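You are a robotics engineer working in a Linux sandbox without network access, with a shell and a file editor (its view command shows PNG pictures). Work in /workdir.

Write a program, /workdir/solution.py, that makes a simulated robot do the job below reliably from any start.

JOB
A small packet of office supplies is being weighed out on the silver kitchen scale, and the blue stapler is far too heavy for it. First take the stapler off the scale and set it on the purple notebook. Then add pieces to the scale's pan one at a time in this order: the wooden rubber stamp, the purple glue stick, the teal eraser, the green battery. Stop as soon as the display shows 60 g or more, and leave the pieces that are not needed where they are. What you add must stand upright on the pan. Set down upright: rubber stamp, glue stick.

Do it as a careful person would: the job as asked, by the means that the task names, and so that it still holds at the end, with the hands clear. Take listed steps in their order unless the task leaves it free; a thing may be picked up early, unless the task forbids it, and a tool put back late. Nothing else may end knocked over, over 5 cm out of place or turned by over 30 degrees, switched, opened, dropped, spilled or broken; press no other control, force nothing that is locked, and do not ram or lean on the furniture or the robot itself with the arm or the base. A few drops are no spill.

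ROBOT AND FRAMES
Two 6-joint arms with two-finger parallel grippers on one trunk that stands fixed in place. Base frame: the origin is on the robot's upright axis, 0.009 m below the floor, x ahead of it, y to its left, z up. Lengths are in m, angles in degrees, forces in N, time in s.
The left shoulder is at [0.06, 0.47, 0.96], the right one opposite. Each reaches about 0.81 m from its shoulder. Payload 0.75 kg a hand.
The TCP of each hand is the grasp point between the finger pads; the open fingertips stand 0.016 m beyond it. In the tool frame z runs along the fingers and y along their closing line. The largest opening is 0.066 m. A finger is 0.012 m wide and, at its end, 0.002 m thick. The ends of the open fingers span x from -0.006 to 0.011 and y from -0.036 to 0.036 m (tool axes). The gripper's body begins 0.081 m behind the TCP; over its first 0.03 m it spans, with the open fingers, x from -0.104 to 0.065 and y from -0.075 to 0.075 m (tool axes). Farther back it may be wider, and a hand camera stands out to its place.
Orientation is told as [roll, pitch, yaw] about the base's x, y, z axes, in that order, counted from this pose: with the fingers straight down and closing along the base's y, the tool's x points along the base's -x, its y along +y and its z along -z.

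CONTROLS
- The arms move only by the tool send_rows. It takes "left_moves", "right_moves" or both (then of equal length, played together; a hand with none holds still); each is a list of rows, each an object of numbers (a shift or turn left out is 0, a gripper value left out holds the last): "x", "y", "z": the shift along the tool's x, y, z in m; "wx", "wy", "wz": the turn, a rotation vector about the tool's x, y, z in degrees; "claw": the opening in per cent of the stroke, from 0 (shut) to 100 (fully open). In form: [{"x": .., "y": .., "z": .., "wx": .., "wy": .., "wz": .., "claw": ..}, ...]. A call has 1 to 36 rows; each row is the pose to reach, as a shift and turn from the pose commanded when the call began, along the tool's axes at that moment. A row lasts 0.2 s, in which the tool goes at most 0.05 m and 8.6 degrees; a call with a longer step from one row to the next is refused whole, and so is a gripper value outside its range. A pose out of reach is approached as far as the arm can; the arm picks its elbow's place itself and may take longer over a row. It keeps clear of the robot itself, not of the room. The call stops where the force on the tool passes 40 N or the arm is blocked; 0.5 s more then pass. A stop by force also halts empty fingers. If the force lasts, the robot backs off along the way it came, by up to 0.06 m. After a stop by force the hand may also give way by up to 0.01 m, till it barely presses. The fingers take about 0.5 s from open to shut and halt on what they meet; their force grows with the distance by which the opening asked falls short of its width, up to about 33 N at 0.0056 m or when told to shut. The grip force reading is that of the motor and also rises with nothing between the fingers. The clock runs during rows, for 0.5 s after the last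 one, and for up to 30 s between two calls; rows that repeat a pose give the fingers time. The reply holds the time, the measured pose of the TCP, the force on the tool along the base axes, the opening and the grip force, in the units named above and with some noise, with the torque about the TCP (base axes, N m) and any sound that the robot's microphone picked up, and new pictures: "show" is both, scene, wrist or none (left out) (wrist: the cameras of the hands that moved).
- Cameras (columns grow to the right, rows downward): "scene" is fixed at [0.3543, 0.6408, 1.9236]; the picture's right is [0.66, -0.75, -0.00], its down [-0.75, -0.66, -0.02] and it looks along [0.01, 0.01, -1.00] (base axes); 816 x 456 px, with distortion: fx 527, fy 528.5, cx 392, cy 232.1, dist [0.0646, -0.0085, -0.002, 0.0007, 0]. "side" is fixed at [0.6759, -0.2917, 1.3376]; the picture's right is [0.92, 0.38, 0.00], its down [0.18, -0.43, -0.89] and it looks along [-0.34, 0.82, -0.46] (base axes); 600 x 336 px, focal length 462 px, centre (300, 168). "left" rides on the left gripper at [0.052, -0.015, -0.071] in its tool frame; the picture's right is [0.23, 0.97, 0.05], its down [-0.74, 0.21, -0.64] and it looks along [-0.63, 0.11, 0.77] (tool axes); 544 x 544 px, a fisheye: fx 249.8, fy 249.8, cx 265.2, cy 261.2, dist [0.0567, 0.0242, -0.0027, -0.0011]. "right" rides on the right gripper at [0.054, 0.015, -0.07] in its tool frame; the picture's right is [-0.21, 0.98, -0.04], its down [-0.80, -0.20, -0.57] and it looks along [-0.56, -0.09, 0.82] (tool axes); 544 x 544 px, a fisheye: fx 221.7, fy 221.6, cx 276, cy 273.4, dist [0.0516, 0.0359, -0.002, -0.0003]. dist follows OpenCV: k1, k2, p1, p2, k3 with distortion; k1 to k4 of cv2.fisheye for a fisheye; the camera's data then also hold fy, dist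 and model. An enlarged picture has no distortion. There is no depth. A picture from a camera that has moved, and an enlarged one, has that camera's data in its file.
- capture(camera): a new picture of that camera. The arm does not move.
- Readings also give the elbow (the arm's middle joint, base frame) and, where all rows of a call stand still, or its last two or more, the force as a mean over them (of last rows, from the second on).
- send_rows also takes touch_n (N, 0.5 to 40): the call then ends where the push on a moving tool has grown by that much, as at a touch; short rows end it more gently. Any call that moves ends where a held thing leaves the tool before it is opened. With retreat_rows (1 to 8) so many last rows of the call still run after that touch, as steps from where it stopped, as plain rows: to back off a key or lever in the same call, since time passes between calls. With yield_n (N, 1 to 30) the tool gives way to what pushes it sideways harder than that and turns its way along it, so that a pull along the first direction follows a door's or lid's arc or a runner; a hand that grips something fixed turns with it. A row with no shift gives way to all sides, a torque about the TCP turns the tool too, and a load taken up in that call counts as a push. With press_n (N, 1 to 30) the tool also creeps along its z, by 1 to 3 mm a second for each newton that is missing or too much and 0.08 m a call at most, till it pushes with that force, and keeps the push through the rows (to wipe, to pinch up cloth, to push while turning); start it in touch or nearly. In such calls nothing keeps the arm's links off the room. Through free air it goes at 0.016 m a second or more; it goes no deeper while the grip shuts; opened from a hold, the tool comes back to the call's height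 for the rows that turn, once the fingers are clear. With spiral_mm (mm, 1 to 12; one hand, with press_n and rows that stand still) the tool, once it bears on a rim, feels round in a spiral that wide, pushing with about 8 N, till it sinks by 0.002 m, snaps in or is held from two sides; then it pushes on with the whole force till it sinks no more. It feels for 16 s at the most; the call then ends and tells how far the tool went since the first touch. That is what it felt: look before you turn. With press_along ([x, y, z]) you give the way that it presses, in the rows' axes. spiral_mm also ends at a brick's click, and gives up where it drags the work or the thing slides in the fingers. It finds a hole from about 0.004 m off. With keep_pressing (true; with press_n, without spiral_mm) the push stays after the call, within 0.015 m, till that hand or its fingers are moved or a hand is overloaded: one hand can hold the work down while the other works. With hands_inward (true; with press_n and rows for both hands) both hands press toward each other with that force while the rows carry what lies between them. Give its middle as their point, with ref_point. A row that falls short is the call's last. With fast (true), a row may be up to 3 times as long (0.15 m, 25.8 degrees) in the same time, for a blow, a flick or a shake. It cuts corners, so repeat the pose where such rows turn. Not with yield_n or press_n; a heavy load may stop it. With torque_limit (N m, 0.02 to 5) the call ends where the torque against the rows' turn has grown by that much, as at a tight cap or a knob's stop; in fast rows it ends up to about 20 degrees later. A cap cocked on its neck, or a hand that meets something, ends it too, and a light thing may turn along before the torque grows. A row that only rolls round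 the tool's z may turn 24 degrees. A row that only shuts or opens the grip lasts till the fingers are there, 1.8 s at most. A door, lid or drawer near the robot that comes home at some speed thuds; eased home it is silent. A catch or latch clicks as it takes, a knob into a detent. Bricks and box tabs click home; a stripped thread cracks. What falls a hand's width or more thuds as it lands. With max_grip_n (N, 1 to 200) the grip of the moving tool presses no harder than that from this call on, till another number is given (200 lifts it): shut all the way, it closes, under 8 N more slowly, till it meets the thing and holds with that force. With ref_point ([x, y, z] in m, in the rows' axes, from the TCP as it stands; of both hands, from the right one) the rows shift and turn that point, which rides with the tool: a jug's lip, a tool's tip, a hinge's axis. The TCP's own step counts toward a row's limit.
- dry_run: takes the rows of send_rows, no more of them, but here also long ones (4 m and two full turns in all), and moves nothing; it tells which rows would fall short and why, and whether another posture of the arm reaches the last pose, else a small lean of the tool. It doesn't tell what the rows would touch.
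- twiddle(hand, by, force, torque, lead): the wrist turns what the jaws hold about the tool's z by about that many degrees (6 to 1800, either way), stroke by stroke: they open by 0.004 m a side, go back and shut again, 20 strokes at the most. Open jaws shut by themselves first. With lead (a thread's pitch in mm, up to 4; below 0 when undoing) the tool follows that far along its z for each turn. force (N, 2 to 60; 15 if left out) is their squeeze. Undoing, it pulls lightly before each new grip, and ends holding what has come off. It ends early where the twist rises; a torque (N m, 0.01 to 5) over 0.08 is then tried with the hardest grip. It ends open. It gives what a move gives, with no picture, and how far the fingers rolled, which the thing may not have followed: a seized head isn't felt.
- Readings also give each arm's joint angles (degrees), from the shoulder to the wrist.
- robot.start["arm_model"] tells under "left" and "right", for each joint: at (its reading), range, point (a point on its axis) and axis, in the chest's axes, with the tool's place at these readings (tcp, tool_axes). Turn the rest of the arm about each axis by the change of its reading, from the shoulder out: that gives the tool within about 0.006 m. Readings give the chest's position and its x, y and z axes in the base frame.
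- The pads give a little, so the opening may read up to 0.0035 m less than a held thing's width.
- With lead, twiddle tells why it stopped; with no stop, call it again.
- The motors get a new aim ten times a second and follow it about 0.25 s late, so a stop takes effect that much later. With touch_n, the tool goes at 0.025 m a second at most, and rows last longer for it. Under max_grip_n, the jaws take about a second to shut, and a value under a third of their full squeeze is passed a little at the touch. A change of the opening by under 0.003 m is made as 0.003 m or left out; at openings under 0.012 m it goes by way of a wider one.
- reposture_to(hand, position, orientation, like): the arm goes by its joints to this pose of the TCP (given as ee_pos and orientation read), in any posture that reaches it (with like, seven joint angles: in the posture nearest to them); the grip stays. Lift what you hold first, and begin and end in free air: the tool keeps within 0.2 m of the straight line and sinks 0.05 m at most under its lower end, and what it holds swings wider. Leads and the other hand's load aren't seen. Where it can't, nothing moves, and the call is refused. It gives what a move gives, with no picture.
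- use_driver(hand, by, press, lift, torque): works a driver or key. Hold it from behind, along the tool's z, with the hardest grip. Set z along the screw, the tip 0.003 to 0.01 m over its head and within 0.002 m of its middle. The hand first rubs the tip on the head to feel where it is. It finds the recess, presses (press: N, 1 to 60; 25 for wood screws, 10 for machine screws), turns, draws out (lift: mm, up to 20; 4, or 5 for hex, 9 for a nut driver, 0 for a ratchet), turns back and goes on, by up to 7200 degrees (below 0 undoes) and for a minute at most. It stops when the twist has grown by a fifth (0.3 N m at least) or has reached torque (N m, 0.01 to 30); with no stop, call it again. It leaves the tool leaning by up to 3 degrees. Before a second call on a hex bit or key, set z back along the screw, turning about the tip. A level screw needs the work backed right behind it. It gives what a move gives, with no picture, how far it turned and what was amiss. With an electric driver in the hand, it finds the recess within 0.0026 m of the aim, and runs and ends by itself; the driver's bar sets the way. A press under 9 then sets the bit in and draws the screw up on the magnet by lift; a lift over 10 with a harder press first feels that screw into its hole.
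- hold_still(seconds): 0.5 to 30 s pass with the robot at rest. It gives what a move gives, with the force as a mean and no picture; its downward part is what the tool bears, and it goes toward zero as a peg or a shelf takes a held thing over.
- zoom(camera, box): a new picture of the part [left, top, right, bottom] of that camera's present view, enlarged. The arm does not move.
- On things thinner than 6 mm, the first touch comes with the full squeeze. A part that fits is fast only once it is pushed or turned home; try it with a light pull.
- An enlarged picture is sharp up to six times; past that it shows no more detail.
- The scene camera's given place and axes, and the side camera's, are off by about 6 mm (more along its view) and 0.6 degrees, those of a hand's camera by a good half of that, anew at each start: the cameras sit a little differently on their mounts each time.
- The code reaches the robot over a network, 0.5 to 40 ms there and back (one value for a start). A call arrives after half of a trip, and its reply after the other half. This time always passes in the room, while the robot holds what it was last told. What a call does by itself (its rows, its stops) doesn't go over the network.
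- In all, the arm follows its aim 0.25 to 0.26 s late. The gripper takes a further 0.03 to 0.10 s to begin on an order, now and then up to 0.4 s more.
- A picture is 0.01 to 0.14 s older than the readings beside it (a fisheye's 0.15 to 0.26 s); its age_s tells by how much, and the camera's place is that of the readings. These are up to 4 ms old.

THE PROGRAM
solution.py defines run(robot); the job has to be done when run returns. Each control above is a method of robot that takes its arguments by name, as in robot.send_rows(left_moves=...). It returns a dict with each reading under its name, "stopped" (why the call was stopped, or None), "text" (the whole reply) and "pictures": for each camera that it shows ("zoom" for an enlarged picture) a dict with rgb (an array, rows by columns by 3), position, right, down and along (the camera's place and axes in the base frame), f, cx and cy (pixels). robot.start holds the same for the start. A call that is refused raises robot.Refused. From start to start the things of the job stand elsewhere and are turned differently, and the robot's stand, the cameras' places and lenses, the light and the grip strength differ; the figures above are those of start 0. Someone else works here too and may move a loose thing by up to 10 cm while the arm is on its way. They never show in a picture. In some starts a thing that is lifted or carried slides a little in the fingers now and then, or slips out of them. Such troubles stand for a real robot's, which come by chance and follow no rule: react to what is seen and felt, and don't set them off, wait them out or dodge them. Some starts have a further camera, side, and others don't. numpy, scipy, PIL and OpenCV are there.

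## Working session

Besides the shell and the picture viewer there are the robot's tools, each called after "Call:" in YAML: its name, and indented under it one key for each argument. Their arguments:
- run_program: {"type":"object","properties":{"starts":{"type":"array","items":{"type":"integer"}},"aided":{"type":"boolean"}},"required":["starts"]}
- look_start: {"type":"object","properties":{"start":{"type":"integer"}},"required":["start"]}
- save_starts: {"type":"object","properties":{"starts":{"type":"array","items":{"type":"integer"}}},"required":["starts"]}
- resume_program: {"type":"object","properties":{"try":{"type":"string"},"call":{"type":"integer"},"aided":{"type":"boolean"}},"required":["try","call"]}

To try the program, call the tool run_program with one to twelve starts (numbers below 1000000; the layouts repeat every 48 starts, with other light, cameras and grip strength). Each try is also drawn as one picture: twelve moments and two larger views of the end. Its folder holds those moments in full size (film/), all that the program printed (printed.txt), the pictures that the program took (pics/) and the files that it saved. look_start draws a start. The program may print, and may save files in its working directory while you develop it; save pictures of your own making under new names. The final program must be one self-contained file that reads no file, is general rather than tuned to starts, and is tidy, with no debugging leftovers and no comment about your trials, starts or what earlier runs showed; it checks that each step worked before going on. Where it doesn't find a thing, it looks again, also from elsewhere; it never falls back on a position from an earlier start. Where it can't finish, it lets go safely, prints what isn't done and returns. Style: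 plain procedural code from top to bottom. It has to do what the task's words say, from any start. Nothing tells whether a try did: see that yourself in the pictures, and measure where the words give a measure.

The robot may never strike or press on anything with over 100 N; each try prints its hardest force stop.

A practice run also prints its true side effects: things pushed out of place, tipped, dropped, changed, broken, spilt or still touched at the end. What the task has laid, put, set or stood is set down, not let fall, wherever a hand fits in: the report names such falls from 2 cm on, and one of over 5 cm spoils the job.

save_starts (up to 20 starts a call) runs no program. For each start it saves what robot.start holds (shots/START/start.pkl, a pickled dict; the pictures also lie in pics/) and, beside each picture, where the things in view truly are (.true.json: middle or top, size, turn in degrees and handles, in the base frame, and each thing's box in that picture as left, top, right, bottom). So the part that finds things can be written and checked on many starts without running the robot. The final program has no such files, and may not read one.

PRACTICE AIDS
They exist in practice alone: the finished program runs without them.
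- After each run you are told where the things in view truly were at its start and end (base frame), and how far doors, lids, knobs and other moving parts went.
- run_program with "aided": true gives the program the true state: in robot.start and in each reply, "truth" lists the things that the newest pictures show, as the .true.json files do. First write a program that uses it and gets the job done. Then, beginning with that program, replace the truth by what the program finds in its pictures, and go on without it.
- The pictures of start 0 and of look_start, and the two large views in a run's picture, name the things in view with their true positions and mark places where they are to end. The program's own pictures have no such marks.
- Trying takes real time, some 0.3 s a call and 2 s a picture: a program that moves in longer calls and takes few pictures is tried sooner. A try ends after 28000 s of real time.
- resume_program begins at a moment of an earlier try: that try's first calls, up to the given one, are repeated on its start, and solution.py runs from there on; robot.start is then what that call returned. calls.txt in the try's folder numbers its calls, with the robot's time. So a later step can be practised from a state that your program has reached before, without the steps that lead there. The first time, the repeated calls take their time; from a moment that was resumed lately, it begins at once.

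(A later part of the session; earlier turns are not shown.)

```bash
cd /workdir && cat src/80_look.py src/85_display.py src/88_survey.py
```

```text
# ---------------------------------------------------------------- looking with a hand


def true_pose(arm):
    """Where the tool is among the things: its reading, put right by what its camera last saw."""
    return arm["offset"] @ arm["pose"] @ arm["twist"]


def as_read(arm, pose):
    return inverse(arm["offset"]) @ pose @ inverse(arm["twist"])


def hand_bodies(arm):
    """The fingers, then what they hold."""
    held = [(SHAPES[arm["holds"]], true_pose(arm) @ arm["held"])] if arm["holds"] else []
    return [(fingers(arm["opening"]), true_pose(arm))] + held


def plain_colour(view, points, screens):
    """The commonest colour of those points that are in plain view, or None."""
    eye = view["pose"][:3, 3]
    for shape, pose in screens:
        for piece in shape:
            points = points[first_hit(piece, apply(inverse(pose), eye), apply(inverse(pose), points)) > 0.97]
    colours = colours_at(view, points) if len(points) else np.zeros((0, 3))
    colours = colours[(colours[:, 0] > 3.6) & (colours[:, 0] < 5.45)]
    return commonest(colours) if len(colours) > 60 else None


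def hand_view(job, hand):
    """A picture of the hand's camera. The first one also settles how the camera sits, from the fingers in it."""
    arm = job[hand]
    view = make_view(job["robot"].capture(camera=hand)["pictures"][hand], hand)
    tool, screens = true_pose(arm), hand_bodies(arm)
    view["pose"] = tool @ arm.get("mount", inverse(arm["pose"]) @ view["pose"])
    bare = PLAN[job["bare"] & (np.linalg.norm(PLAN - tool[:2, 3], axis=2) < 0.25)]
    desk = plain_colour(view, at_height(bare, job["level"]), screens + bodies_of(job, without=[arm["holds"]]))
    arm["desk"] = arm.get("desk", job["scene"]["desk"]) if desk is None else desk
    classify(view, arm["desk"], arm["desk"] + job["scene"]["grey"] - job["scene"]["desk"])
    if "mount" not in arm:
        view["pose"] = inverse(fit(view, screens, [], view["pose"][:3, 3], spread_of(3, 0.3), wide=True)) @ view["pose"]
        arm["mount"] = inverse(tool) @ view["pose"]
    return view


def look(job, hand, play_mm, play_degrees):
    """Takes a picture with the hand and learns from the things in it where the hand truly is."""
    arm = job[hand]
    view = hand_view(job, hand)
    tool, bodies, screens = true_pose(arm), bodies_of(job, without=[arm["holds"]]), hand_bodies(arm)
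    view["score"], back = 0.35, np.eye(4)
    for wider, freer in ((1, 1), (1.5, 0.5), (0.5, 0.5), (1.5, 1.5), (0.7, 1.3)):
        spread = spread_of(wider * play_mm, freer * play_degrees * np.array([1, 1, 1.5]), tool[:3, :3])
        motion = fit(view, bodies, screens, tool[:3, 3], spread, wide=True)
        score = agreement(view, [(shape, motion @ pose) for shape, pose in bodies], screens, faint=0.3)
        if score > view["score"] + 0.05:
            view["score"], back = score, inverse(motion)
        if view["score"] > 0.7:
            break
    tool, view["pose"] = back @ tool, back @ view["pose"]
    arm["offset"] = shift(*(tool[:3, 3] - arm["pose"][:3, 3]))
    arm["twist"] = inverse(arm["offset"] @ arm["pose"]) @ tool
    return view


def sight(job, hand, view, name):
    """A standing thing's pose as the hand's camera sees it, or None if it is not where it was."""
    screens = hand_bodies(job[hand]) + bodies_of(job, without=[name, job[hand]["holds"]])
    pose, score = refine(view, name, job["things"][name], screens, 2)
    return pose if score > 0.33 else None


def refit_held(job, hand, view):
    """Checks that the held thing still sits in the fingers as it did, and finds it anew if it has slid."""
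    arm = job[hand]
    tool, (hand_body, (shape, before)) = true_pose(arm), hand_bodies(arm)
    unchanged = agreement(view, [(shape, before)], [hand_body])
    best = unchanged + 0.1
    for drop, swivel in ((0, 0), (0.008, 0), (0.003, 10), (0.003, -10), (0.016, 0), (0.024, 0), (0.032, 0)):
        if max(unchanged, best - 0.1) > min(arm["match"] - 0.12, 0.75):
            break
        pose = nudge(np.r_[-drop * UP, np.radians(swivel) * tool[:3, 1]], tool[:3, 3]) @ before
        for sideways in (0.1, 0.5):
            spread = spread_of((3, sideways, 3), (sideways, 4, sideways), tool[:3, :3])
            pose = fit(view, [(shape, pose)], [hand_body], tool[:3, 3], spread, wide=True) @ pose
        score = agreement(view, [(shape, pose)], [hand_body]) - 3 * drop
        if score > max(best, 0.4):
            best, arm["held"] = score, inverse(tool) @ pose
    return unchanged, best


# ---------------------------------------------------------------- reading the display

# Each sign as pen strokes through points (column, row) of a 10 x 10 grid.
SIGNS = {"0": "40 11 04 05 18 49 59 88 95 94 81 50 40",
         "1": "11 50 59, 19 99",
         "2": "02 11 40 60 81 92 84 26 08 09 99",
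         "3": "02 11 40 60 81 92 83 64 44, 64 85 97 88 59 39 18 07",
         "4": "79 70 60 06 07 96 97 06",
         "5": "80 10 04 24 43 63 84 96 88 59 39 18 07",
         "6": "82 71 50 21 04 06 18 49 69 88 96 84 63 43 05",
         "7": "00 90 81 45 39",
         "8": "44 13 02 11 40 50 81 92 83 54 15 07 18 49 59 88 97 85 44",
         "9": "07 18 49 78 95 93 81 50 30 11 03 14 35 55 93",
         "g": "90 97 88 59 39 18, 92 50 30 11 03 15 36 56 94"}


def lettering(grams):
    """How the display draws a weight, at two pixels to the mm."""
    digits, ink = str(grams), np.zeros((46, 106), np.uint8)
    places = [(digit, 24 * (index - len(digits) / 2) - 8, -4) for index, digit in enumerate(digits)]
    for sign, x, y in places + [("g", 12 * len(digits) + 4.5, 4)]:
        for stroke in SIGNS[sign].split(","):
            points = (np.array([list(point) for point in stroke.split()], float) - 4.5) * (1.76, 2.95) + (x, y)
            points = points * (0.92 if grams > 99 else 1) + (53, 24)
            cv2.polylines(ink, [np.rint(16 * points).astype(np.int32)], False, 255, 4, cv2.LINE_AA, 4)
    return ink.astype(np.float32)


def strokes_in(image):
    return cv2.GaussianBlur(image, (0, 0), 1.3) - cv2.GaussianBlur(image, (0, 0), 5)


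def read_display(view, scale, least):
    """The grams that the display of the scale at this pose shows (least or more), or None if that is not clear."""
    face = np.moveaxis(np.mgrid[-0.071:-0.101:60j, -0.03:0.03:120j][::-1], 0, -1)
    pixels = project(view, apply(scale, at_height(face, 0.0184)))
    dark = cv2.morphologyEx(sample(view["colours"][..., 0], pixels), cv2.MORPH_BLACKHAT, np.ones((13, 13)))
    scores = np.array([cv2.matchTemplate(strokes_in(dark), strokes_in(lettering(grams)), cv2.TM_CCOEFF_NORMED).max()
                       * (grams >= least) for grams in range(400)])
    clear = scores.max() > 0.6 and abs(scores[:ENOUGH].max() - scores[ENOUGH:].max()) > 0.015
    return int(scores.argmax()) if clear else None


# ---------------------------------------------------------------- surveying the desk

# Waist angles at which the folded right and left arm leave the overhead camera a clear view.
PARKINGS = [(0, 15), (20, -80), (80, 15)]


def park(job):
    for hand, waist in zip(("right", "left"), PARKINGS[job["parking"]]):
        goal = shift(*SHOULDERS[hand]) @ turn("z", waist) @ hand_pose((0.24, 0, 0.1))
        for _ in range(2):
            if np.linalg.norm(difference(job[hand]["pose"], goal)[:3]) > 0.03:
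                swing(job, hand, goal)
        guess_aim(hand, job[hand])


def zoomed(job, view, point, half):
    """An enlarged picture of what lies within half of a point in a view."""
    middle, size = project(view, point), half * view["f"] / np.linalg.norm(point - view["pose"][:3, 3])
    limits = np.array(view["rgb"].shape[1::-1])
    box = np.r_[np.clip(middle - size, 0, limits - 30), np.clip(middle + size, 30, limits)].astype(int).tolist()
    closer = make_view(job["robot"].zoom(camera=view["camera"], box=box)["pictures"]["zoom"])
    closer["pose"] = view["pose"] @ inverse(view["given"]) @ closer["given"]
    classify(closer, view["desk"], view["grey"])
    return closer


def find(job, view, name, expected=None):
    """Looks closely where a thing is expected and at its likely places in a view, and notes where it stands."""
    corners, places = body_points(name, 0)[:, :3], list(likely_places(job, view, name))
    if expected is not None:
        places.insert(0, apply(expected, SHAPES[name][0]["middle"]))
    best = 0.62 if name == "glue stick" else 0.45
    for place in places:
        closer = zoomed(job, view, place, 0.5 * np.linalg.norm(np.ptp(corners, axis=0)) + 0.03)
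        pose, score = match(job, closer, name, place)
        if pose is None:
            continue
        if name == "scale" and "bare" not in job:
            pose, score = refine(closer, name, pose, [], 10, height_mm=20)
        score *= ramp(in_picture(view, project(view, apply(pose, corners))).mean(), 0.3, 0.7)
        if score > best:
            best, job["things"][name] = score, pose
            if score > 0.7 or (score > 0.55 and place is places[0]):
                break


def map_clutter(job, view):
    """Marks what is bare desk, and gives all that is neither desk nor a known thing a height to keep clear of."""
    known = np.zeros(view["rgb"].shape[:2], np.uint8)
    for shape, pose in bodies_of(job):
        corners = project(view, apply(pose, np.vstack([piece["points"] for piece in shape])))
        cv2.fillConvexPoly(known, cv2.convexHull(np.rint(corners).astype(np.int32)), 1)
    unknown = 1 - cv2.dilate(known, np.ones((9, 9)))
    ground, above = (project(view, at_height(PLAN, job["level"] + height)) for height in (0.005, 0.05))
    other = (1 - view["masks"]["desk"]) * unknown
    low = ndimage.binary_opening(sample(other, ground) > 0.6, np.ones((2, 2)))
    tall = ndimage.binary_opening(ndimage.binary_closing(sample(other, above) > 0.6), np.ones((9, 9)))
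    tall &= cv2.blur(sample(other * view["masks"]["black"], above), (21, 21)) > 0.04
    tall &= ~ndimage.binary_dilation(TRUNK, iterations=9)
    job["clutter"] = np.maximum(0.015 * low, 0.088 * tall)
    job["bare"] = (sample(view["masks"]["desk"] * unknown, ground) > 0.5) & in_picture(view, ground) & WORKSPACE


def view_from_hand(job, point):
    """Takes the better placed hand to where its camera sees a point on the desk, and gives that view."""
    maps, options = height_maps(job, "scale"), []
    for hand, shoulder in SHOULDERS.items():
        yaw, backs = bearing(point - shoulder), np.arange(0.06, 0.3, 0.03)
        poses = np.array([hand_pose((*point[:2], job["level"] + 0.17), yaw, 10) @ shift(x=back) for back in backs])
        poses[:, 2, 3] = job["level"] + 0.17
        costs = awkwardness(job, maps, hand, poses) + 10 * backs
        options.append((costs.min(), hand, poses[costs.argmin()]))
    cost, hand, pose = min(options, key=lambda option: option[0])
    park(job)
    if cost < HOPELESS:
        swing(job, hand, pose)
    return look(job, hand, 8, 3)


def survey(job, needed):
    """Finds the things anew from overhead: with the arms parked otherwise, then with a hand, if one is missing."""
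    first, expected = job["parking"], job["things"]
    for attempt in range(len(PARKINGS) + 1):
        job["parking"], job["things"] = (first + attempt) % len(PARKINGS), {}
        park(job)
        view = job["scene"] = scene_view(job, job["robot"].capture(camera="scene")["pictures"]["scene"])
        for name in SHAPES:
            find(job, view, name, expected.get(name))
            job["level"] = job["things"]["scale"][2, 3] if "scale" in job["things"] else job["level"]
        if "scale" in job["things"]:
            map_clutter(job, view)
        if set(needed) <= set(job["things"]):
            return True
    for x, y in ((0, 0), (0.2, -0.15), (0, -0.25), (-0.2, -0.1)) if "scale" in job["things"] else ():
        view = view_from_hand(job, apply(job["things"]["scale"], (x, y, 0)))
        for name in set(needed) - set(job["things"]):
            find(job, view, name)
        if set(needed) <= set(job["things"]):
            return True
    return False


def weigh(job, least):
    """Reads the display from overhead, else with a hand. Gives None if it can't be read."""
    scale = job["things"]["scale"]
    display = apply(scale, SHAPES["scale"][1]["middle"])
    for aside in (None, None, 0.0, 0.05):
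        park(job)
        view = job["scene"] if aside is None else view_from_hand(job, display + aside * scale[:3, 0])
        grams = read_display(zoomed(job, view, display, 0.045), scale, least)
        if grams is not None:
            return grams
    return None
```

```bash
cd /workdir && cat src/90_handle.py src/95_run.py
```

```text
# ---------------------------------------------------------------- taking, carrying and setting down

WIDTHS = {"stapler": 0.030, "stamp": 0.027, "glue stick": 0.022, "eraser": 0.021, "battery": 0.013}


def holding(arm):
    return abs(arm["opening"] - WIDTHS[arm["holds"]]) < 0.5 * WIDTHS[arm["holds"]]


def take(job, name, way):
    """Steers the open hand onto a thing by its camera and grips it. Tells whether it holds it."""
    hand, grasp = way["hand"], inverse(way["held"])
    arm = job[hand]
    if not swing(job, hand, as_read(arm, shift(z=LOOK_HEIGHT) @ way["route"][0])):
        return False
    for height, play in ((0.06, (8, 3)), (0.022, (3, 1.5)), (0, (2, 1))):
        pose = sight(job, hand, look(job, hand, *play), name)
        if pose is None:
            return False
        if not move(job, hand, [as_read(arm, shift(z=height) @ pose @ grasp)], 0.01, 0.004 if height else 0.002):
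            return False
    if not grip(job, hand, 0) or abs(arm["opening"] - WIDTHS[name]) > 0.007:
        return False
    tool = true_pose(arm)
    gripped = apply(pose @ grasp, np.zeros(3))
    askew = np.arcsin(pose[:3, int(name == "stapler")] @ tool[:3, 1]) if name in ("stapler", "eraser") else 0.0
    centred = nudge(np.r_[tool[:3, 1] * ((tool[:3, 3] - gripped) @ tool[:3, 1]) * [1, 1, 0], 0, 0, 0], gripped) @ pose
    turns = [nudge(np.r_[0, 0, 0, angle * UP], tool[:3, 3]) @ centred for angle in (askew, -askew)]
    pose = min(turns, key=lambda turned: abs(turned[:3, int(name == "stapler")] @ tool[:3, 1]))
    arm.update(holds=name, held=inverse(tool) @ pose)
    view = look(job, hand, 2, 1)
    pose, arm["match"] = refine(view, name, pose, hand_bodies(arm)[:1], 1.5)
    arm["held"] = inverse(true_pose(arm)) @ pose
    return True


def righted(job, way):
    """The tool's pose at the route's end, changed so that the thing stands as planned however it sits in the fingers."""
    arm, put = job[way["hand"]], way["route"][-1]
    wanted, actual = put @ way["held"], put @ arm["held"]
    lean = Rotation.align_vectors([UP], [actual[:3, :3] @ wanted[2, :3]])[0].as_rotvec()
    shares = np.linspace(1, 0, 6)
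    poses = np.array([nudge(np.r_[(wanted - actual)[:3, 3], share * lean], actual[:3, 3]) @ put for share in shares])
    costs = np.minimum(awkwardness(job, way["maps"], way["hand"], poses), 200) + 100 * (1 - shares) * np.linalg.norm(lean)
    return poses[costs.argmin()]


def carry(job, name, way):
    """Lifts the thing a little and carries it along its route, watching how it sits. Gives the last view, or None."""
    hand, count = way["hand"], len(way["route"])
    arm = job[hand]
    for leg in [[0]] + np.array_split(np.arange(count), count // 7 + 1):
        change = inverse(way["route"][-1]) @ righted(job, way)
        poses = way["route"] @ np.array([between(np.eye(4), change, share) for share in np.linspace(0, 1, count)])
        poses = raised(way["maps"][0], poses, name, arm["held"])[leg]
        if not move(job, hand, [as_read(arm, pose) for pose in poses], 0.014, 0.005) or not holding(arm):
            return None
        view = look(job, hand, 3, 1.5)
        refit_held(job, hand, view)
    return view


def lower(job, hand, goal):
    """Sinks in small steps over a goal till the held thing bears, then takes the strain off the arm."""
    arm, stalls = job[hand], 0
    bias = bias_of(hand, arm)
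    for _ in range(40):
        height = arm["pose"][2, 3]
        if not glide(job, hand, [shift(z=height - 0.004 - goal[2, 3]) @ goal], 0.003):
            return
        stalls = stalls + 1 if height - arm["pose"][2, 3] < 0.0015 else 0
        if stalls >= (1 if height < goal[2, 3] + 0.005 else 2) or height < goal[2, 3] - 0.02:
            break
    arm.update(sense=np.zeros(6), load=0.0)
    send(job, hand, [aim_for(hand, arm, joints_for(hand, arm["pose"]), bias)] * 2)


def set_down(job, way):
    """Brings the held thing down at the route's end, standing straight."""
    hand = way["hand"]
    arm = job[hand]
    for _ in range(3):
        goal = as_read(arm, shift(z=0.01) @ righted(job, way))
        gap = difference(arm["pose"], goal)
        if np.linalg.norm(gap[:3]) < 0.004 and np.linalg.norm(gap[3:]) < 0.03:
            break
        move(job, hand, [goal], 0.006, 0.003)
        if not holding(arm):
            return
        refit_held(job, hand, look(job, hand, 2, 1))
    lower(job, hand, as_read(arm, righted(job, way)))


def let_go(job, hand):
    """Opens the hand and takes it straight up."""
    arm = job[hand]
    for _ in range(3):
        if arm["opening"] < FULL_OPENING - 0.004:
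            grip(job, hand, FULL_OPENING)
    if arm["holds"]:
        job["things"][arm["holds"]] = true_pose(arm) @ arm["held"]
    arm.update(holds=None, load=0.0)
    glide(job, hand, [shift(z=0.07) @ arm["pose"]], 0.01)


def put_down_here(job, hand):
    """Sets whatever a hand holds down on what is below it."""
    arm = job[hand]
    if arm["holds"] and holding(arm):
        gap = overlap(height_maps(job, arm["holds"])[0], (true_pose(arm) @ arm["held"])[None], body_points(arm["holds"], 0))
        lower(job, hand, shift(z=gap[0]) @ arm["pose"])


def transfer(job, name, support):
    """One go at bringing a thing to its support. Tells whether there was a way to try."""
    way = plan(job, name, support)
    if way is None:
        return False
    hand, by_desk = way["hand"], level_under(job, name, way["route"][-1] @ way["held"]) == job["level"]
    park(job)
    if take(job, name, way):
        view = carry(job, name, way)
        if view and not by_desk and sight(job, hand, view, support) is None:
            job["missed"].append(way["route"][0])
            way["route"] = way["route"][::-1]
            view = carry(job, name, way)
        if view:
            set_down(job, way)
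        else:
            put_down_here(job, hand)
    else:
        job["missed"].append(way["route"][0])
        job[hand].update(offset=np.eye(4), twist=np.eye(4))
    let_go(job, hand)
    return True


# ---------------------------------------------------------------- the job


def begin(robot):
    job = {"robot": robot, "things": {}, "missed": [], "level": 0.75, "left": {}, "right": {}}
    note(job, robot.start)
    for hand in SHOULDERS:
        job[hand].update(sense=SUNK, load=0.0, offset=np.eye(4), twist=np.eye(4), holds=None)
        guess_aim(hand, job[hand])
    camera = robot.start["pictures"]["scene"]
    job["eye"] = np.array(camera["position"])
    job["parking"] = int(shadow(job["eye"], job["eye"] + camera["along"], job["level"])[1] > 0.25)
    return job


def stands_on(job, name, support):
    """Whether a thing is well on the notebook, or upright and wholly on the scale's pan."""
    if name not in job["things"]:
        return False
    top, half = (PAN, PAN_HALF + 0.002) if support == "scale" else (COVER, COVER_HALF + 0.02)
    pose = inverse(job["things"][support] @ top) @ job["things"][name]
    corners = apply(pose, np.vstack([piece["points"] for piece in SHAPES[name]]))
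    return (np.abs(corners[:, :2]) < half).all() and (support != "scale" or tilt(pose) < 10)


def work(job):
    """Looks, does the first step that is not done, and looks again. Gives what is left undone, or None."""
    steps, weights = [("stapler", "notebook")], [0]
    for _ in range(16):
        needed = ["scale", "notebook"] + [name for name, _ in steps]
        if not survey(job, needed):
            return "can't find the " + ", ".join(name for name in needed if name not in job["things"])
        if all(stands_on(job, *step) for step in steps):
            weights.append(weigh(job, weights[-1]))
            if weights[-1] is None:
                return "can't read the display"
            print(f"The display shows {weights[-1]} g.")
            if weights[-1] >= ENOUGH:
                return None
            if len(steps) > len(PIECES):
                return "all pieces together weigh too little"
            steps.append((PIECES[len(steps) - 1], "scale"))
        name, support = next((step for step in steps if not stands_on(job, *step)), steps[-1])
        if name in job["things"] and not transfer(job, name, support):
            return f"there is no way to bring the {name} onto the {support}"
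    return f"the {name} does not stand on the {support}"


def run(robot):
    job = begin(robot)
    try:
        undone = work(job)
    except robot.Refused as refusal:
        undone = f"a call was refused ({refusal})"
        for hand in SHOULDERS:
            if job[hand]["holds"]:
                put_down_here(job, hand)
                let_go(job, hand)
    park(job)
    print(f"The packet is not weighed out: {undone}." if undone else "Done.")
```

Call:
run_program:
  starts: [116,117,118,119,120,121,122,123]

```text
start 116: the program ran to its end; ended at 139 s after 137 calls; force stops 0; side effects: none; picture: runs/012_start116/film.png
truly, at the start (base frame, m): stapler middle [0.489, 0.029, 0.792], turned -88.0 degrees; notebook middle [0.392, 0.286, 0.764], turned 179.0 degrees; rubber stamp middle [0.253, 0.063, 0.797], turned -92.0 degrees; kitchen scale pan top [0.489, 0.029, 0.776], turned -88.0 degrees; glue stick middle [0.302, -0.147, 0.806], turned -46.0 degrees; punch lever middle [0.434, -0.229, 0.823], turned to -0.0 degrees (shut 0.0, open 30.0); kitchen scale tare button middle [0.388, -0.03, 0.777], slid to -0.0 (shut 0.0, open 0.002); punch pins middle [0.403, -0.242, 0.8], slid to -0.0 (shut 0.0, open 0.008); eraser middle [0.314, -0.03, 0.763], turned -81.0 degrees; stapler arm middle [0.483, 0.029, 0.814], turned to -0.0 degrees (shut 0.0, open 6.0); hole punch middle [0.425, -0.233, 0.781], turned -69.0 degrees; battery middle [0.511, -0.167, 0.765], turned -110.0 degrees; kitchen scale middle [0.471, 0.028, 0.767], turned -88.0 degrees; clear key middle [0.605, -0.182, 0.773], slid to -0.0 (shut 0.0, open 0.002); zero key middle [0.602, -0.209, 0.773], slid to -0.0 (shut 0.0, open 0.002); equals key middle [0.599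, -0.236, 0.773], slid to -0.0 (shut 0.0, open 0.002)
truly, at the end (base frame, m): stapler middle [0.388, 0.284, 0.787], turned -31.0 degrees; notebook middle [0.392, 0.286, 0.764], turned 179.0 degrees; rubber stamp middle [0.504, 0.059, 0.815], turned -88.0 degrees; kitchen scale pan top [0.489, 0.029, 0.776], turned -88.0 degrees; glue stick middle [0.462, -0.001, 0.824], turned -16.0 degrees; punch pins middle [0.403, -0.242, 0.8], slid to -0.0 (shut 0.0, open 0.008); stapler arm middle [0.384, 0.278, 0.809], turned to -0.0 degrees (shut 0.0, open 6.0); punch lever middle [0.434, -0.229, 0.823], turned to -0.0 degrees (shut 0.0, open 30.0); hole punch middle [0.425, -0.233, 0.781], turned -69.0 degrees; document middle [0.57, 0.539, 0.759], its own corners [[0.447, 0.673, 0.758], [0.403, 0.468, 0.76], [0.694, 0.406, 0.758], [0.737, 0.611, 0.76]], 100% lying open
truly, parts that move: punch lever turns from 0 (shut) to 30 (open) degrees: -0 at the start, -0 to -0 on the way, -0 at the end; kitchen scale tare button slides from 0 (shut) to 2 (open) mm: -0 at the start, -0 to -0 on the way, -0 at the end; punch pins slides from 0 (shut) to 8 (open) mm: -0 at the start, -0 to -0 on the way, -0 at the end; stapler arm turns from 0 (shut) to 6 (open) degrees: -0 at the start, -0 to -0 on the way, -0 at the end; clear key slides from 0 (shut) to 2 (open) mm: -0 at the start, -0 to -0 on the way, -0 at the end; zero key slides from 0 (shut) to 2 (open) mm: -0 at the start, -0 to -0 on the way, -0 at the end; equals key slides from 0 (shut) to 2 (open) mm: -0 at the start, -0 to -0 on the way, -0 at the end; one key slides from 0 (shut) to 2 (open) mm: -0 at the start, -0 to -0 on the way, -0 at the end
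stapl l3 g0 =0 | stamp l3 g-2 =45 | glue  r3 g-1 =85 | Done.

start 117: the program ran to its end; ended at 135 s after 135 calls; force stops 0; side effects: none; picture: runs/012_start117/film.png
truly, at the start (base frame, m): stapler middle [0.471, -0.046, 0.783], turned -101.0 degrees; notebook middle [0.386, 0.193, 0.755], turned -5.0 degrees; rubber stamp middle [0.301, 0.01, 0.788], turned 146.0 degrees; kitchen scale pan top [0.471, -0.046, 0.767], turned -101.0 degrees; glue stick middle [0.364, -0.29, 0.797], turned -30.0 degrees; punch lever middle [0.492, -0.324, 0.814], turned to -0.0 degrees (shut 0.0, open 30.0); stapler arm middle [0.464, -0.045, 0.805], turned to -0.0 degrees (shut 0.0, open 6.0); kitchen scale tare button middle [0.358, -0.08, 0.768], slid to -0.0 (shut 0.0, open 0.002); eraser middle [0.278, -0.12, 0.754], turned -32.0 degrees; battery middle [0.508, -0.179, 0.756], turned -90.0 degrees; hole punch middle [0.483, -0.321, 0.772], turned -109.0 degrees; kitchen scale middle [0.453, -0.043, 0.758], turned -101.0 degrees; clear key middle [0.64, -0.29, 0.764], slid to -0.0 (shut 0.0, open 0.002); zero key middle [0.635, -0.317, 0.764], slid to -0.0 (shut 0.0, open 0.002); equals key middle [0.631, -0.343, 0.764], slid to -0.0 (shut 0.0, open 0.002); plus key middle [0.626, -0.37, 0.764], slid to -0.0 (shut 0.0, open 0.002)
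truly, at the end (base frame, m): stapler middle [0.393, 0.191, 0.778], turned -34.0 degrees; notebook middle [0.386, 0.193, 0.755], turned -5.0 degrees; rubber stamp middle [0.463, -0.012, 0.806], turned 138.0 degrees; kitchen scale pan top [0.471, -0.046, 0.767], turned -101.0 degrees; glue stick middle [0.436, -0.068, 0.815], turned -17.0 degrees; punch lever middle [0.492, -0.324, 0.814], turned to -0.0 degrees (shut 0.0, open 30.0); hole punch middle [0.483, -0.321, 0.772], turned -109.0 degrees; document middle [0.566, 0.453, 0.75], its own corners [[0.444, 0.588, 0.749], [0.398, 0.383, 0.751], [0.687, 0.318, 0.749], [0.733, 0.523, 0.751]], 100% lying open; document middle [0.6, 0.485, 0.75], its own corners [[0.479, 0.621, 0.75], [0.431, 0.417, 0.749], [0.721, 0.349, 0.749], [0.768, 0.554, 0.755]], 100% lying open; stapler arm middle [0.389, 0.185, 0.8], turned to -0.0 degrees (shut 0.0, open 6.0)
truly, parts that move: punch lever turns from 0 (shut) to 30 (open) degrees: -0 at the start, -0 to -0 on the way, -0 at the end; stapler arm turns from 0 (shut) to 6 (open) degrees: -0 at the start, -0 to 0.1 on the way, -0 at the end; kitchen scale tare button slides from 0 (shut) to 2 (open) mm: -0 at the start, -0 to -0 on the way, -0 at the end; clear key slides from 0 (shut) to 2 (open) mm: -0 at the start, -0 to -0 on the way, -0 at the end; zero key slides from 0 (shut) to 2 (open) mm: -0 at the start, -0 to -0 on the way, -0 at the end; equals key slides from 0 (shut) to 2 (open) mm: -0 at the start, -0 to -0 on the way, -0 at the end; plus key slides from 0 (shut) to 2 (open) mm: -0 at the start, -0 to -0 on the way, -0 at the end; punch pins slides from 0 (shut) to 8 (open) mm: -0 at the start, -0 to -0 on the way, -0 at the end
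stapl l4 g-0 =0 | stamp r3 g1 =45 | glue  r2 g1 =85 | Done.

start 118: the program ran to its end; ended at 134 s after 122 calls; force stops 0; side effects: none; picture: runs/012_start118/film.png
truly, at the start (base frame, m): stapler middle [0.539, 0.026, 0.79], turned -108.0 degrees; notebook middle [0.438, 0.27, 0.763], turned -6.0 degrees; rubber stamp middle [0.317, 0.164, 0.795], turned -58.0 degrees; kitchen scale pan top [0.539, 0.026, 0.774], turned -108.0 degrees; glue stick middle [0.473, -0.107, 0.805], turned 30.0 degrees; eraser middle [0.345, -0.059, 0.762], turned -72.0 degrees; kitchen scale tare button middle [0.423, 0.005, 0.775], slid to -0.0 (shut 0.0, open 0.002); punch pins middle [0.489, -0.251, 0.798], slid to -0.0 (shut 0.0, open 0.008); stapler arm middle [0.533, 0.028, 0.813], turned to -0.0 degrees (shut 0.0, open 6.0); punch lever middle [0.521, -0.26, 0.822], turned to -0.0 degrees (shut 0.0, open 30.0); battery middle [0.529, -0.153, 0.763], turned -105.0 degrees; kitchen scale middle [0.522, 0.032, 0.765], turned -108.0 degrees; hole punch middle [0.512, -0.257, 0.78], turned -105.0 degrees; clear key middle [0.667, -0.204, 0.772], slid to -0.0 (shut 0.0, open 0.002); zero key middle [0.678, -0.229, 0.772], slid to -0.0 (shut 0.0, open 0.002); one key middle [0.691, -0.193, 0.772], slid to -0.0 (shut 0.0, open 0.002)
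truly, at the end (base frame, m): stapler middle [0.439, 0.268, 0.785], turned -156.0 degrees; notebook middle [0.438, 0.27, 0.763], turned -6.0 degrees; rubber stamp middle [0.555, 0.069, 0.813], turned -16.0 degrees; kitchen scale pan top [0.539, 0.026, 0.774], turned -108.0 degrees; glue stick middle [0.517, 0.004, 0.823], turned 37.0 degrees; punch lever middle [0.521, -0.26, 0.822], turned to -0.0 degrees (shut 0.0, open 30.0); punch pins middle [0.489, -0.251, 0.798], slid to -0.0 (shut 0.0, open 0.008); stapler arm middle [0.436, 0.274, 0.808], turned to -0.0 degrees (shut 0.0, open 6.0); hole punch middle [0.512, -0.257, 0.78], turned -105.0 degrees; document middle [0.619, 0.537, 0.757], its own corners [[0.495, 0.67, 0.756], [0.452, 0.465, 0.758], [0.743, 0.404, 0.756], [0.786, 0.61, 0.758]], 100% lying open
truly, parts that move: kitchen scale tare button slides from 0 (shut) to 2 (open) mm: -0 at the start, -0 to -0 on the way, -0 at the end; punch pins slides from 0 (shut) to 8 (open) mm: -0 at the start, -0 to -0 on the way, -0 at the end; stapler arm turns from 0 (shut) to 6 (open) degrees: -0 at the start, -0 to -0 on the way, -0 at the end; punch lever turns from 0 (shut) to 30 (open) degrees: -0 at the start, -0 to -0 on the way, -0 at the end; clear key slides from 0 (shut) to 2 (open) mm: -0 at the start, -0 to -0 on the way, -0 at the end; zero key slides from 0 (shut) to 2 (open) mm: -0 at the start, -0 to -0 on the way, -0 at the end; one key slides from 0 (shut) to 2 (open) mm: -0 at the start, -0 to -0 on the way, -0 at the end; four key slides from 0 (shut) to 2 (open) mm: -0 at the start, -0 to -0 on the way, -0 at the end
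stapl l4 g0 =0 | stamp l4 g-2 =45 | glue  r3 g-0 =85 | Done.

start 119: the program ran to its end; ended at 148 s after 127 calls; force stops 0; side effects: none; picture: runs/012_start119/film.png
truly, at the start (base frame, m): stapler middle [0.521, -0.009, 0.774], turned -107.0 degrees; notebook middle [0.449, 0.237, 0.747], turned -3.0 degrees; rubber stamp middle [0.228, 0.087, 0.779], turned 105.0 degrees; kitchen scale pan top [0.521, -0.009, 0.758], turned -107.0 degrees; glue stick middle [0.372, -0.13, 0.789], turned -110.0 degrees; kitchen scale tare button middle [0.406, -0.032, 0.759], slid to -0.0 (shut 0.0, open 0.002); eraser middle [0.303, -0.011, 0.746], turned -57.0 degrees; punch lever middle [0.468, -0.284, 0.806], turned to -0.0 degrees (shut 0.0, open 30.0); punch pins middle [0.439, -0.301, 0.782], slid to -0.0 (shut 0.0, open 0.008); stapler arm middle [0.515, -0.007, 0.797], turned to -0.0 degrees (shut 0.0, open 6.0); hole punch middle [0.46, -0.289, 0.764], turned -60.0 degrees; kitchen scale middle [0.504, -0.004, 0.749], turned -107.0 degrees; battery middle [0.534, -0.2, 0.747], turned -97.0 degrees; clear key middle [0.671, -0.243, 0.756], slid to -0.0 (shut 0.0, open 0.002); zero key middle [0.663, -0.269, 0.756], slid to -0.0 (shut 0.0, open 0.002); equals key middle [0.655, -0.295, 0.756], slid to -0.0 (shut 0.0, open 0.002)
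truly, at the end (base frame, m): stapler middle [0.454, 0.232, 0.769], turned -156.0 degrees; notebook middle [0.449, 0.237, 0.747], turned -3.0 degrees; rubber stamp middle [0.548, 0.012, 0.797], turned -136.0 degrees; kitchen scale pan top [0.521, -0.009, 0.758], turned -107.0 degrees; glue stick middle [0.488, -0.028, 0.807], turned -116.0 degrees; punch pins middle [0.439, -0.301, 0.782], slid to -0.0 (shut 0.0, open 0.008); punch lever middle [0.468, -0.284, 0.806], turned to -0.0 degrees (shut 0.0, open 30.0); hole punch middle [0.46, -0.289, 0.764], turned -60.0 degrees; stapler arm middle [0.451, 0.239, 0.792], turned to -0.0 degrees (shut 0.0, open 6.0)
truly, parts that move: kitchen scale tare button slides from 0 (shut) to 2 (open) mm: -0 at the start, -0 to -0 on the way, -0 at the end; punch lever turns from 0 (shut) to 30 (open) degrees: -0 at the start, -0 to -0 on the way, -0 at the end; punch pins slides from 0 (shut) to 8 (open) mm: -0 at the start, -0 to -0 on the way, -0 at the end; stapler arm turns from 0 (shut) to 6 (open) degrees: -0 at the start, -0 to 0.1 on the way, -0 at the end; clear key slides from 0 (shut) to 2 (open) mm: -0 at the start, -0 to -0 on the way, -0 at the end; zero key slides from 0 (shut) to 2 (open) mm: -0 at the start, -0 to -0 on the way, -0 at the end; equals key slides from 0 (shut) to 2 (open) mm: -0 at the start, -0 to -0 on the way, -0 at the end; one key slides from 0 (shut) to 2 (open) mm: -0 at the start, -0 to -0 on the way, -0 at the end
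stapl l5 s2/1 s1/1 g1 =0 | stamp l6 g0 =45 | glue  r2 g2 =85 | Done.

start 120: the program ran to its end; ended at 132 s after 139 calls; force stops 0; side effects: none; picture: runs/012_start120/film.png
truly, at the start (base frame, m): stapler middle [0.521, -0.025, 0.789], turned -82.0 degrees; notebook middle [0.444, 0.221, 0.761], turned -6.0 degrees; rubber stamp middle [0.287, 0.017, 0.794], turned -129.0 degrees; kitchen scale pan top [0.521, -0.025, 0.773], turned -82.0 degrees; glue stick middle [0.425, -0.16, 0.803], turned -83.0 degrees; kitchen scale tare button middle [0.426, -0.094, 0.774], slid to -0.0 (shut 0.0, open 0.002); battery middle [0.472, -0.215, 0.762], turned -108.0 degrees; eraser middle [0.323, -0.07, 0.761], turned -134.0 degrees; punch lever middle [0.51, -0.316, 0.821], turned to -0.0 degrees (shut 0.0, open 30.0); punch pins middle [0.477, -0.317, 0.797], slid to -0.0 (shut 0.0, open 0.008); stapler arm middle [0.515, -0.026, 0.812], turned to -0.0 degrees (shut 0.0, open 6.0); kitchen scale middle [0.503, -0.028, 0.764], turned -82.0 degrees; hole punch middle [0.501, -0.317, 0.778], turned -89.0 degrees; equals key middle [0.621, -0.267, 0.77], slid to -0.0 (shut 0.0, open 0.002); zero key middle [0.631, -0.242, 0.77], slid to -0.0 (shut 0.0, open 0.002); plus key middle [0.612, -0.292, 0.77], slid to -0.0 (shut 0.0, open 0.002)
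truly, at the end (base frame, m): stapler middle [0.446, 0.218, 0.784], turned -48.0 degrees; notebook middle [0.444, 0.221, 0.761], turned -6.0 degrees; rubber stamp middle [0.534, 0.005, 0.812], turned 174.0 degrees; kitchen scale pan top [0.521, -0.025, 0.773], turned -82.0 degrees; glue stick middle [0.51, -0.059, 0.821], turned -86.0 degrees; punch lever middle [0.51, -0.316, 0.821], turned to -0.0 degrees (shut 0.0, open 30.0); hole punch middle [0.501, -0.317, 0.778], turned -89.0 degrees; battery middle [0.472, -0.215, 0.762], turned -108.0 degrees; stapler arm middle [0.441, 0.213, 0.807], turned to -0.0 degrees (shut 0.0, open 6.0)
truly, parts that move: kitchen scale tare button slides from 0 (shut) to 2 (open) mm: -0 at the start, -0 to -0 on the way, -0 at the end; punch lever turns from 0 (shut) to 30 (open) degrees: -0 at the start, -0 to -0 on the way, -0 at the end; punch pins slides from 0 (shut) to 8 (open) mm: -0 at the start, -0 to -0 on the way, -0 at the end; stapler arm turns from 0 (shut) to 6 (open) degrees: -0 at the start, -0 to -0 on the way, -0 at the end; equals key slides from 0 (shut) to 2 (open) mm: -0 at the start, -0 to -0 on the way, -0 at the end; zero key slides from 0 (shut) to 2 (open) mm: -0 at the start, -0 to -0 on the way, -0 at the end; plus key slides from 0 (shut) to 2 (open) mm: -0 at the start, -0 to -0 on the way, -0 at the end; clear key slides from 0 (shut) to 2 (open) mm: -0 at the start, -0 to -0 on the way, -0 at the end
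stapl l7 g0 =0 | stamp r5 g1 =45 | glue  r2 s12/4 g1 =85 | Done.

start 121: the program ran to its end; ended at 141 s after 128 calls; force stops 0; side effects: none; picture: runs/012_start121/film.png
truly, at the start (base frame, m): stapler middle [0.526, 0.035, 0.775], turned -80.0 degrees; notebook middle [0.413, 0.253, 0.747], turned 5.0 degrees; rubber stamp middle [0.319, 0.09, 0.78], turned 118.0 degrees; kitchen scale pan top [0.526, 0.035, 0.759], turned -80.0 degrees; glue stick middle [0.396, -0.172, 0.789], turned 71.0 degrees; eraser middle [0.344, -0.053, 0.747], turned -112.0 degrees; kitchen scale tare button middle [0.434, -0.038, 0.76], slid to -0.0 (shut 0.0, open 0.002); stapler arm middle [0.52, 0.034, 0.797], turned to -0.0 degrees (shut 0.0, open 6.0); battery middle [0.465, -0.141, 0.748], turned -113.0 degrees; kitchen scale middle [0.509, 0.032, 0.75], turned -80.0 degrees; punch lever middle [0.522, -0.27, 0.806], turned to -0.0 degrees (shut 0.0, open 30.0); hole punch middle [0.513, -0.268, 0.764], turned -101.0 degrees; plus key middle [0.661, -0.203, 0.756], slid to -0.0 (shut 0.0, open 0.002)
truly, at the end (base frame, m): stapler middle [0.419, 0.251, 0.77], turned -31.0 degrees; notebook middle [0.413, 0.253, 0.747], turned 5.0 degrees; rubber stamp middle [0.536, 0.069, 0.798], turned 174.0 degrees; kitchen scale pan top [0.526, 0.035, 0.759], turned -80.0 degrees; glue stick middle [0.52, 0.004, 0.807], turned 150.0 degrees; punch lever middle [0.522, -0.27, 0.806], turned to -0.0 degrees (shut 0.0, open 30.0); punch pins middle [0.489, -0.264, 0.783], slid to -0.0 (shut 0.0, open 0.008); stapler arm middle [0.415, 0.245, 0.792], turned to -0.0 degrees (shut 0.0, open 6.0); document middle [0.56, 0.534, 0.742], its own corners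 [[0.427, 0.659, 0.741], [0.398, 0.451, 0.743], [0.693, 0.41, 0.741], [0.721, 0.618, 0.743]], 100% lying open; hole punch middle [0.513, -0.268, 0.764], turned -101.0 degrees; document middle [0.591, 0.569, 0.742], its own corners [[0.46, 0.694, 0.742], [0.429, 0.487, 0.741], [0.723, 0.444, 0.741], [0.753, 0.651, 0.747]], 100% lying open
truly, parts that move: kitchen scale tare button slides from 0 (shut) to 2 (open) mm: -0 at the start, -0 to -0 on the way, -0 at the end; stapler arm turns from 0 (shut) to 6 (open) degrees: -0 at the start, -0 to 0.1 on the way, -0 at the end; punch lever turns from 0 (shut) to 30 (open) degrees: -0 at the start, -0 to -0 on the way, -0 at the end; plus key slides from 0 (shut) to 2 (open) mm: -0 at the start, -0 to -0 on the way, -0 at the end; punch pins slides from 0 (shut) to 8 (open) mm: -0 at the start, -0 to -0 on the way, -0 at the end; zero key slides from 0 (shut) to 2 (open) mm: -0 at the start, -0 to -0 on the way, -0 at the end; equals key slides from 0 (shut) to 2 (open) mm: -0 at the start, -0 to -0 on the way, -0 at the end; clear key slides from 0 (shut) to 2 (open) mm: -0 at the start, -0 to -0 on the way, -0 at the end
stapl l5 s5/4 g-3 =0 | stamp l4 g-1 =45 | glue  r4 g1 =85 | Done.

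start 122: the program ran to its end; ended at 147 s after 136 calls; force stops 0; side effects: none; picture: runs/012_start122/film.png
truly, at the start (base frame, m): stapler middle [0.509, -0.039, 0.783], turned -78.0 degrees; notebook middle [0.401, 0.176, 0.755], turned 6.0 degrees; rubber stamp middle [0.218, 0.008, 0.788], turned 1.0 degrees; kitchen scale pan top [0.509, -0.039, 0.767], turned -78.0 degrees; glue stick middle [0.4, -0.198, 0.797], turned 59.0 degrees; kitchen scale tare button middle [0.418, -0.114, 0.768], slid to -0.0 (shut 0.0, open 0.002); eraser middle [0.294, -0.086, 0.755], turned -81.0 degrees; stapler arm middle [0.502, -0.041, 0.806], turned to -0.0 degrees (shut 0.0, open 6.0); kitchen scale middle [0.492, -0.043, 0.758], turned -78.0 degrees; punch lever middle [0.53, -0.328, 0.815], turned to -0.0 degrees (shut 0.0, open 30.0); battery middle [0.581, -0.187, 0.756], turned -72.0 degrees; hole punch middle [0.521, -0.326, 0.772], turned -100.0 degrees; equals key middle [0.66, -0.242, 0.764], slid to -0.0 (shut 0.0, open 0.002); zero key middle [0.667, -0.216, 0.764], slid to -0.0 (shut 0.0, open 0.002); plus key middle [0.652, -0.268, 0.764], slid to -0.0 (shut 0.0, open 0.002); clear key middle [0.674, -0.19, 0.764], slid to -0.0 (shut 0.0, open 0.002)
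truly, at the end (base frame, m): stapler middle [0.392, 0.147, 0.778], turned -24.0 degrees; notebook middle [0.401, 0.176, 0.755], turned 6.0 degrees; rubber stamp middle [0.534, -0.007, 0.806], turned 131.0 degrees; kitchen scale pan top [0.509, -0.039, 0.767], turned -78.0 degrees; glue stick middle [0.481, -0.044, 0.815], turned 55.0 degrees; punch lever middle [0.53, -0.328, 0.815], turned to -0.0 degrees (shut 0.0, open 30.0); document middle [0.543, 0.465, 0.75], its own corners [[0.406, 0.585, 0.749], [0.385, 0.376, 0.751], [0.68, 0.346, 0.749], [0.701, 0.555, 0.751]], 100% lying open; hole punch middle [0.521, -0.326, 0.772], turned -100.0 degrees; document middle [0.573, 0.501, 0.75], its own corners [[0.437, 0.622, 0.75], [0.414, 0.413, 0.749], [0.709, 0.38, 0.75], [0.732, 0.589, 0.755]], 100% lying open; document middle [0.593, 0.576, 0.75], its own corners [[0.45, 0.688, 0.751], [0.44, 0.478, 0.749], [0.737, 0.465, 0.75], [0.746, 0.674, 0.756]], 100% lying open; document middle [0.61, 0.551, 0.75], its own corners [[0.481, 0.679, 0.753], [0.446, 0.472, 0.749], [0.739, 0.424, 0.75], [0.774, 0.631, 0.753]], 100% lying open
truly, parts that move: kitchen scale tare button slides from 0 (shut) to 2 (open) mm: -0 at the start, -0 to -0 on the way, -0 at the end; stapler arm turns from 0 (shut) to 6 (open) degrees: -0 at the start, -0 to -0 on the way, -0 at the end; punch lever turns from 0 (shut) to 30 (open) degrees: -0 at the start, -0 to -0 on the way, -0 at the end; equals key slides from 0 (shut) to 2 (open) mm: -0 at the start, -0 to -0 on the way, -0 at the end; zero key slides from 0 (shut) to 2 (open) mm: -0 at the start, -0 to -0 on the way, -0 at the end; plus key slides from 0 (shut) to 2 (open) mm: -0 at the start, -0 to -0 on the way, -0 at the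 end; clear key slides from 0 (shut) to 2 (open) mm: -0 at the start, -0 to -0 on the way, -0 at the end; one key slides from 0 (shut) to 2 (open) mm: -0 at the start, -0 to -0 on the way, -0 at the end
stapl r6 g3 =0 | stamp l6 g2 =45 | glue  r2 g3 =85 | Done.

start 123: the program ran to its end; ended at 135 s after 126 calls; force stops 0; side effects: none; picture: runs/012_start123/film.png
truly, at the start (base frame, m): stapler middle [0.581, -0.007, 0.784], turned -95.0 degrees; notebook middle [0.454, 0.224, 0.756], turned 2.0 degrees; rubber stamp middle [0.315, 0.026, 0.789], turned 142.0 degrees; kitchen scale pan top [0.581, -0.007, 0.768], turned -95.0 degrees; glue stick middle [0.483, -0.228, 0.798], turned 153.0 degrees; eraser middle [0.343, -0.117, 0.756], turned -86.0 degrees; kitchen scale tare button middle [0.473, -0.053, 0.769], slid to -0.0 (shut 0.0, open 0.002); stapler arm middle [0.574, -0.006, 0.807], turned to -0.0 degrees (shut 0.0, open 6.0); kitchen scale middle [0.563, -0.005, 0.759], turned -95.0 degrees; punch lever middle [0.571, -0.297, 0.816], turned to -0.0 degrees (shut 0.0, open 30.0)
truly, at the end (base frame, m): stapler middle [0.46, 0.221, 0.779], turned -33.0 degrees; notebook middle [0.454, 0.224, 0.756], turned 2.0 degrees; rubber stamp middle [0.566, 0.022, 0.807], turned -169.0 degrees; kitchen scale pan top [0.581, -0.007, 0.768], turned -95.0 degrees; glue stick middle [0.55, -0.047, 0.816], turned -166.0 degrees; punch pins middle [0.539, -0.288, 0.792], slid to -0.0 (shut 0.0, open 0.008); punch lever middle [0.571, -0.297, 0.816], turned to -0.0 degrees (shut 0.0, open 30.0); hole punch middle [0.562, -0.295, 0.773], turned -107.0 degrees; stapler arm middle [0.456, 0.215, 0.802], turned to -0.0 degrees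 (shut 0.0, open 6.0); document middle [0.604, 0.494, 0.751], its own corners [[0.47, 0.617, 0.75], [0.444, 0.409, 0.752], [0.738, 0.372, 0.75], [0.764, 0.58, 0.752]], 100% lying open
truly, parts that move: kitchen scale tare button slides from 0 (shut) to 2 (open) mm: -0 at the start, -0 to -0 on the way, -0 at the end; stapler arm turns from 0 (shut) to 6 (open) degrees: -0 at the start, -0 to -0 on the way, -0 at the end; punch lever turns from 0 (shut) to 30 (open) degrees: -0 at the start, -0 to -0 on the way, -0 at the end; punch pins slides from 0 (shut) to 8 (open) mm: -0 at the start, -0 to -0 on the way, -0 at the end; clear key slides from 0 (shut) to 2 (open) mm: -0 at the start, -0 to -0 on the way, -0 at the end; black clip jaw turns from 0 (shut) to 30 (open) degrees: -0 at the start, -0 to -0 on the way, -0 at the end; one key slides from 0 (shut) to 2 (open) mm: -0 at the start, -0 to -0 on the way, -0 at the end; zero key slides from 0 (shut) to 2 (open) mm: -0 at the start, -0 to -0 on the way, -0 at the end
stapl l7 s12/7 s7/5 s2/2 g-7 =0 | stamp l5 g-1 =45 | glue  r7 s22/0 g2 =85 | Done.
```

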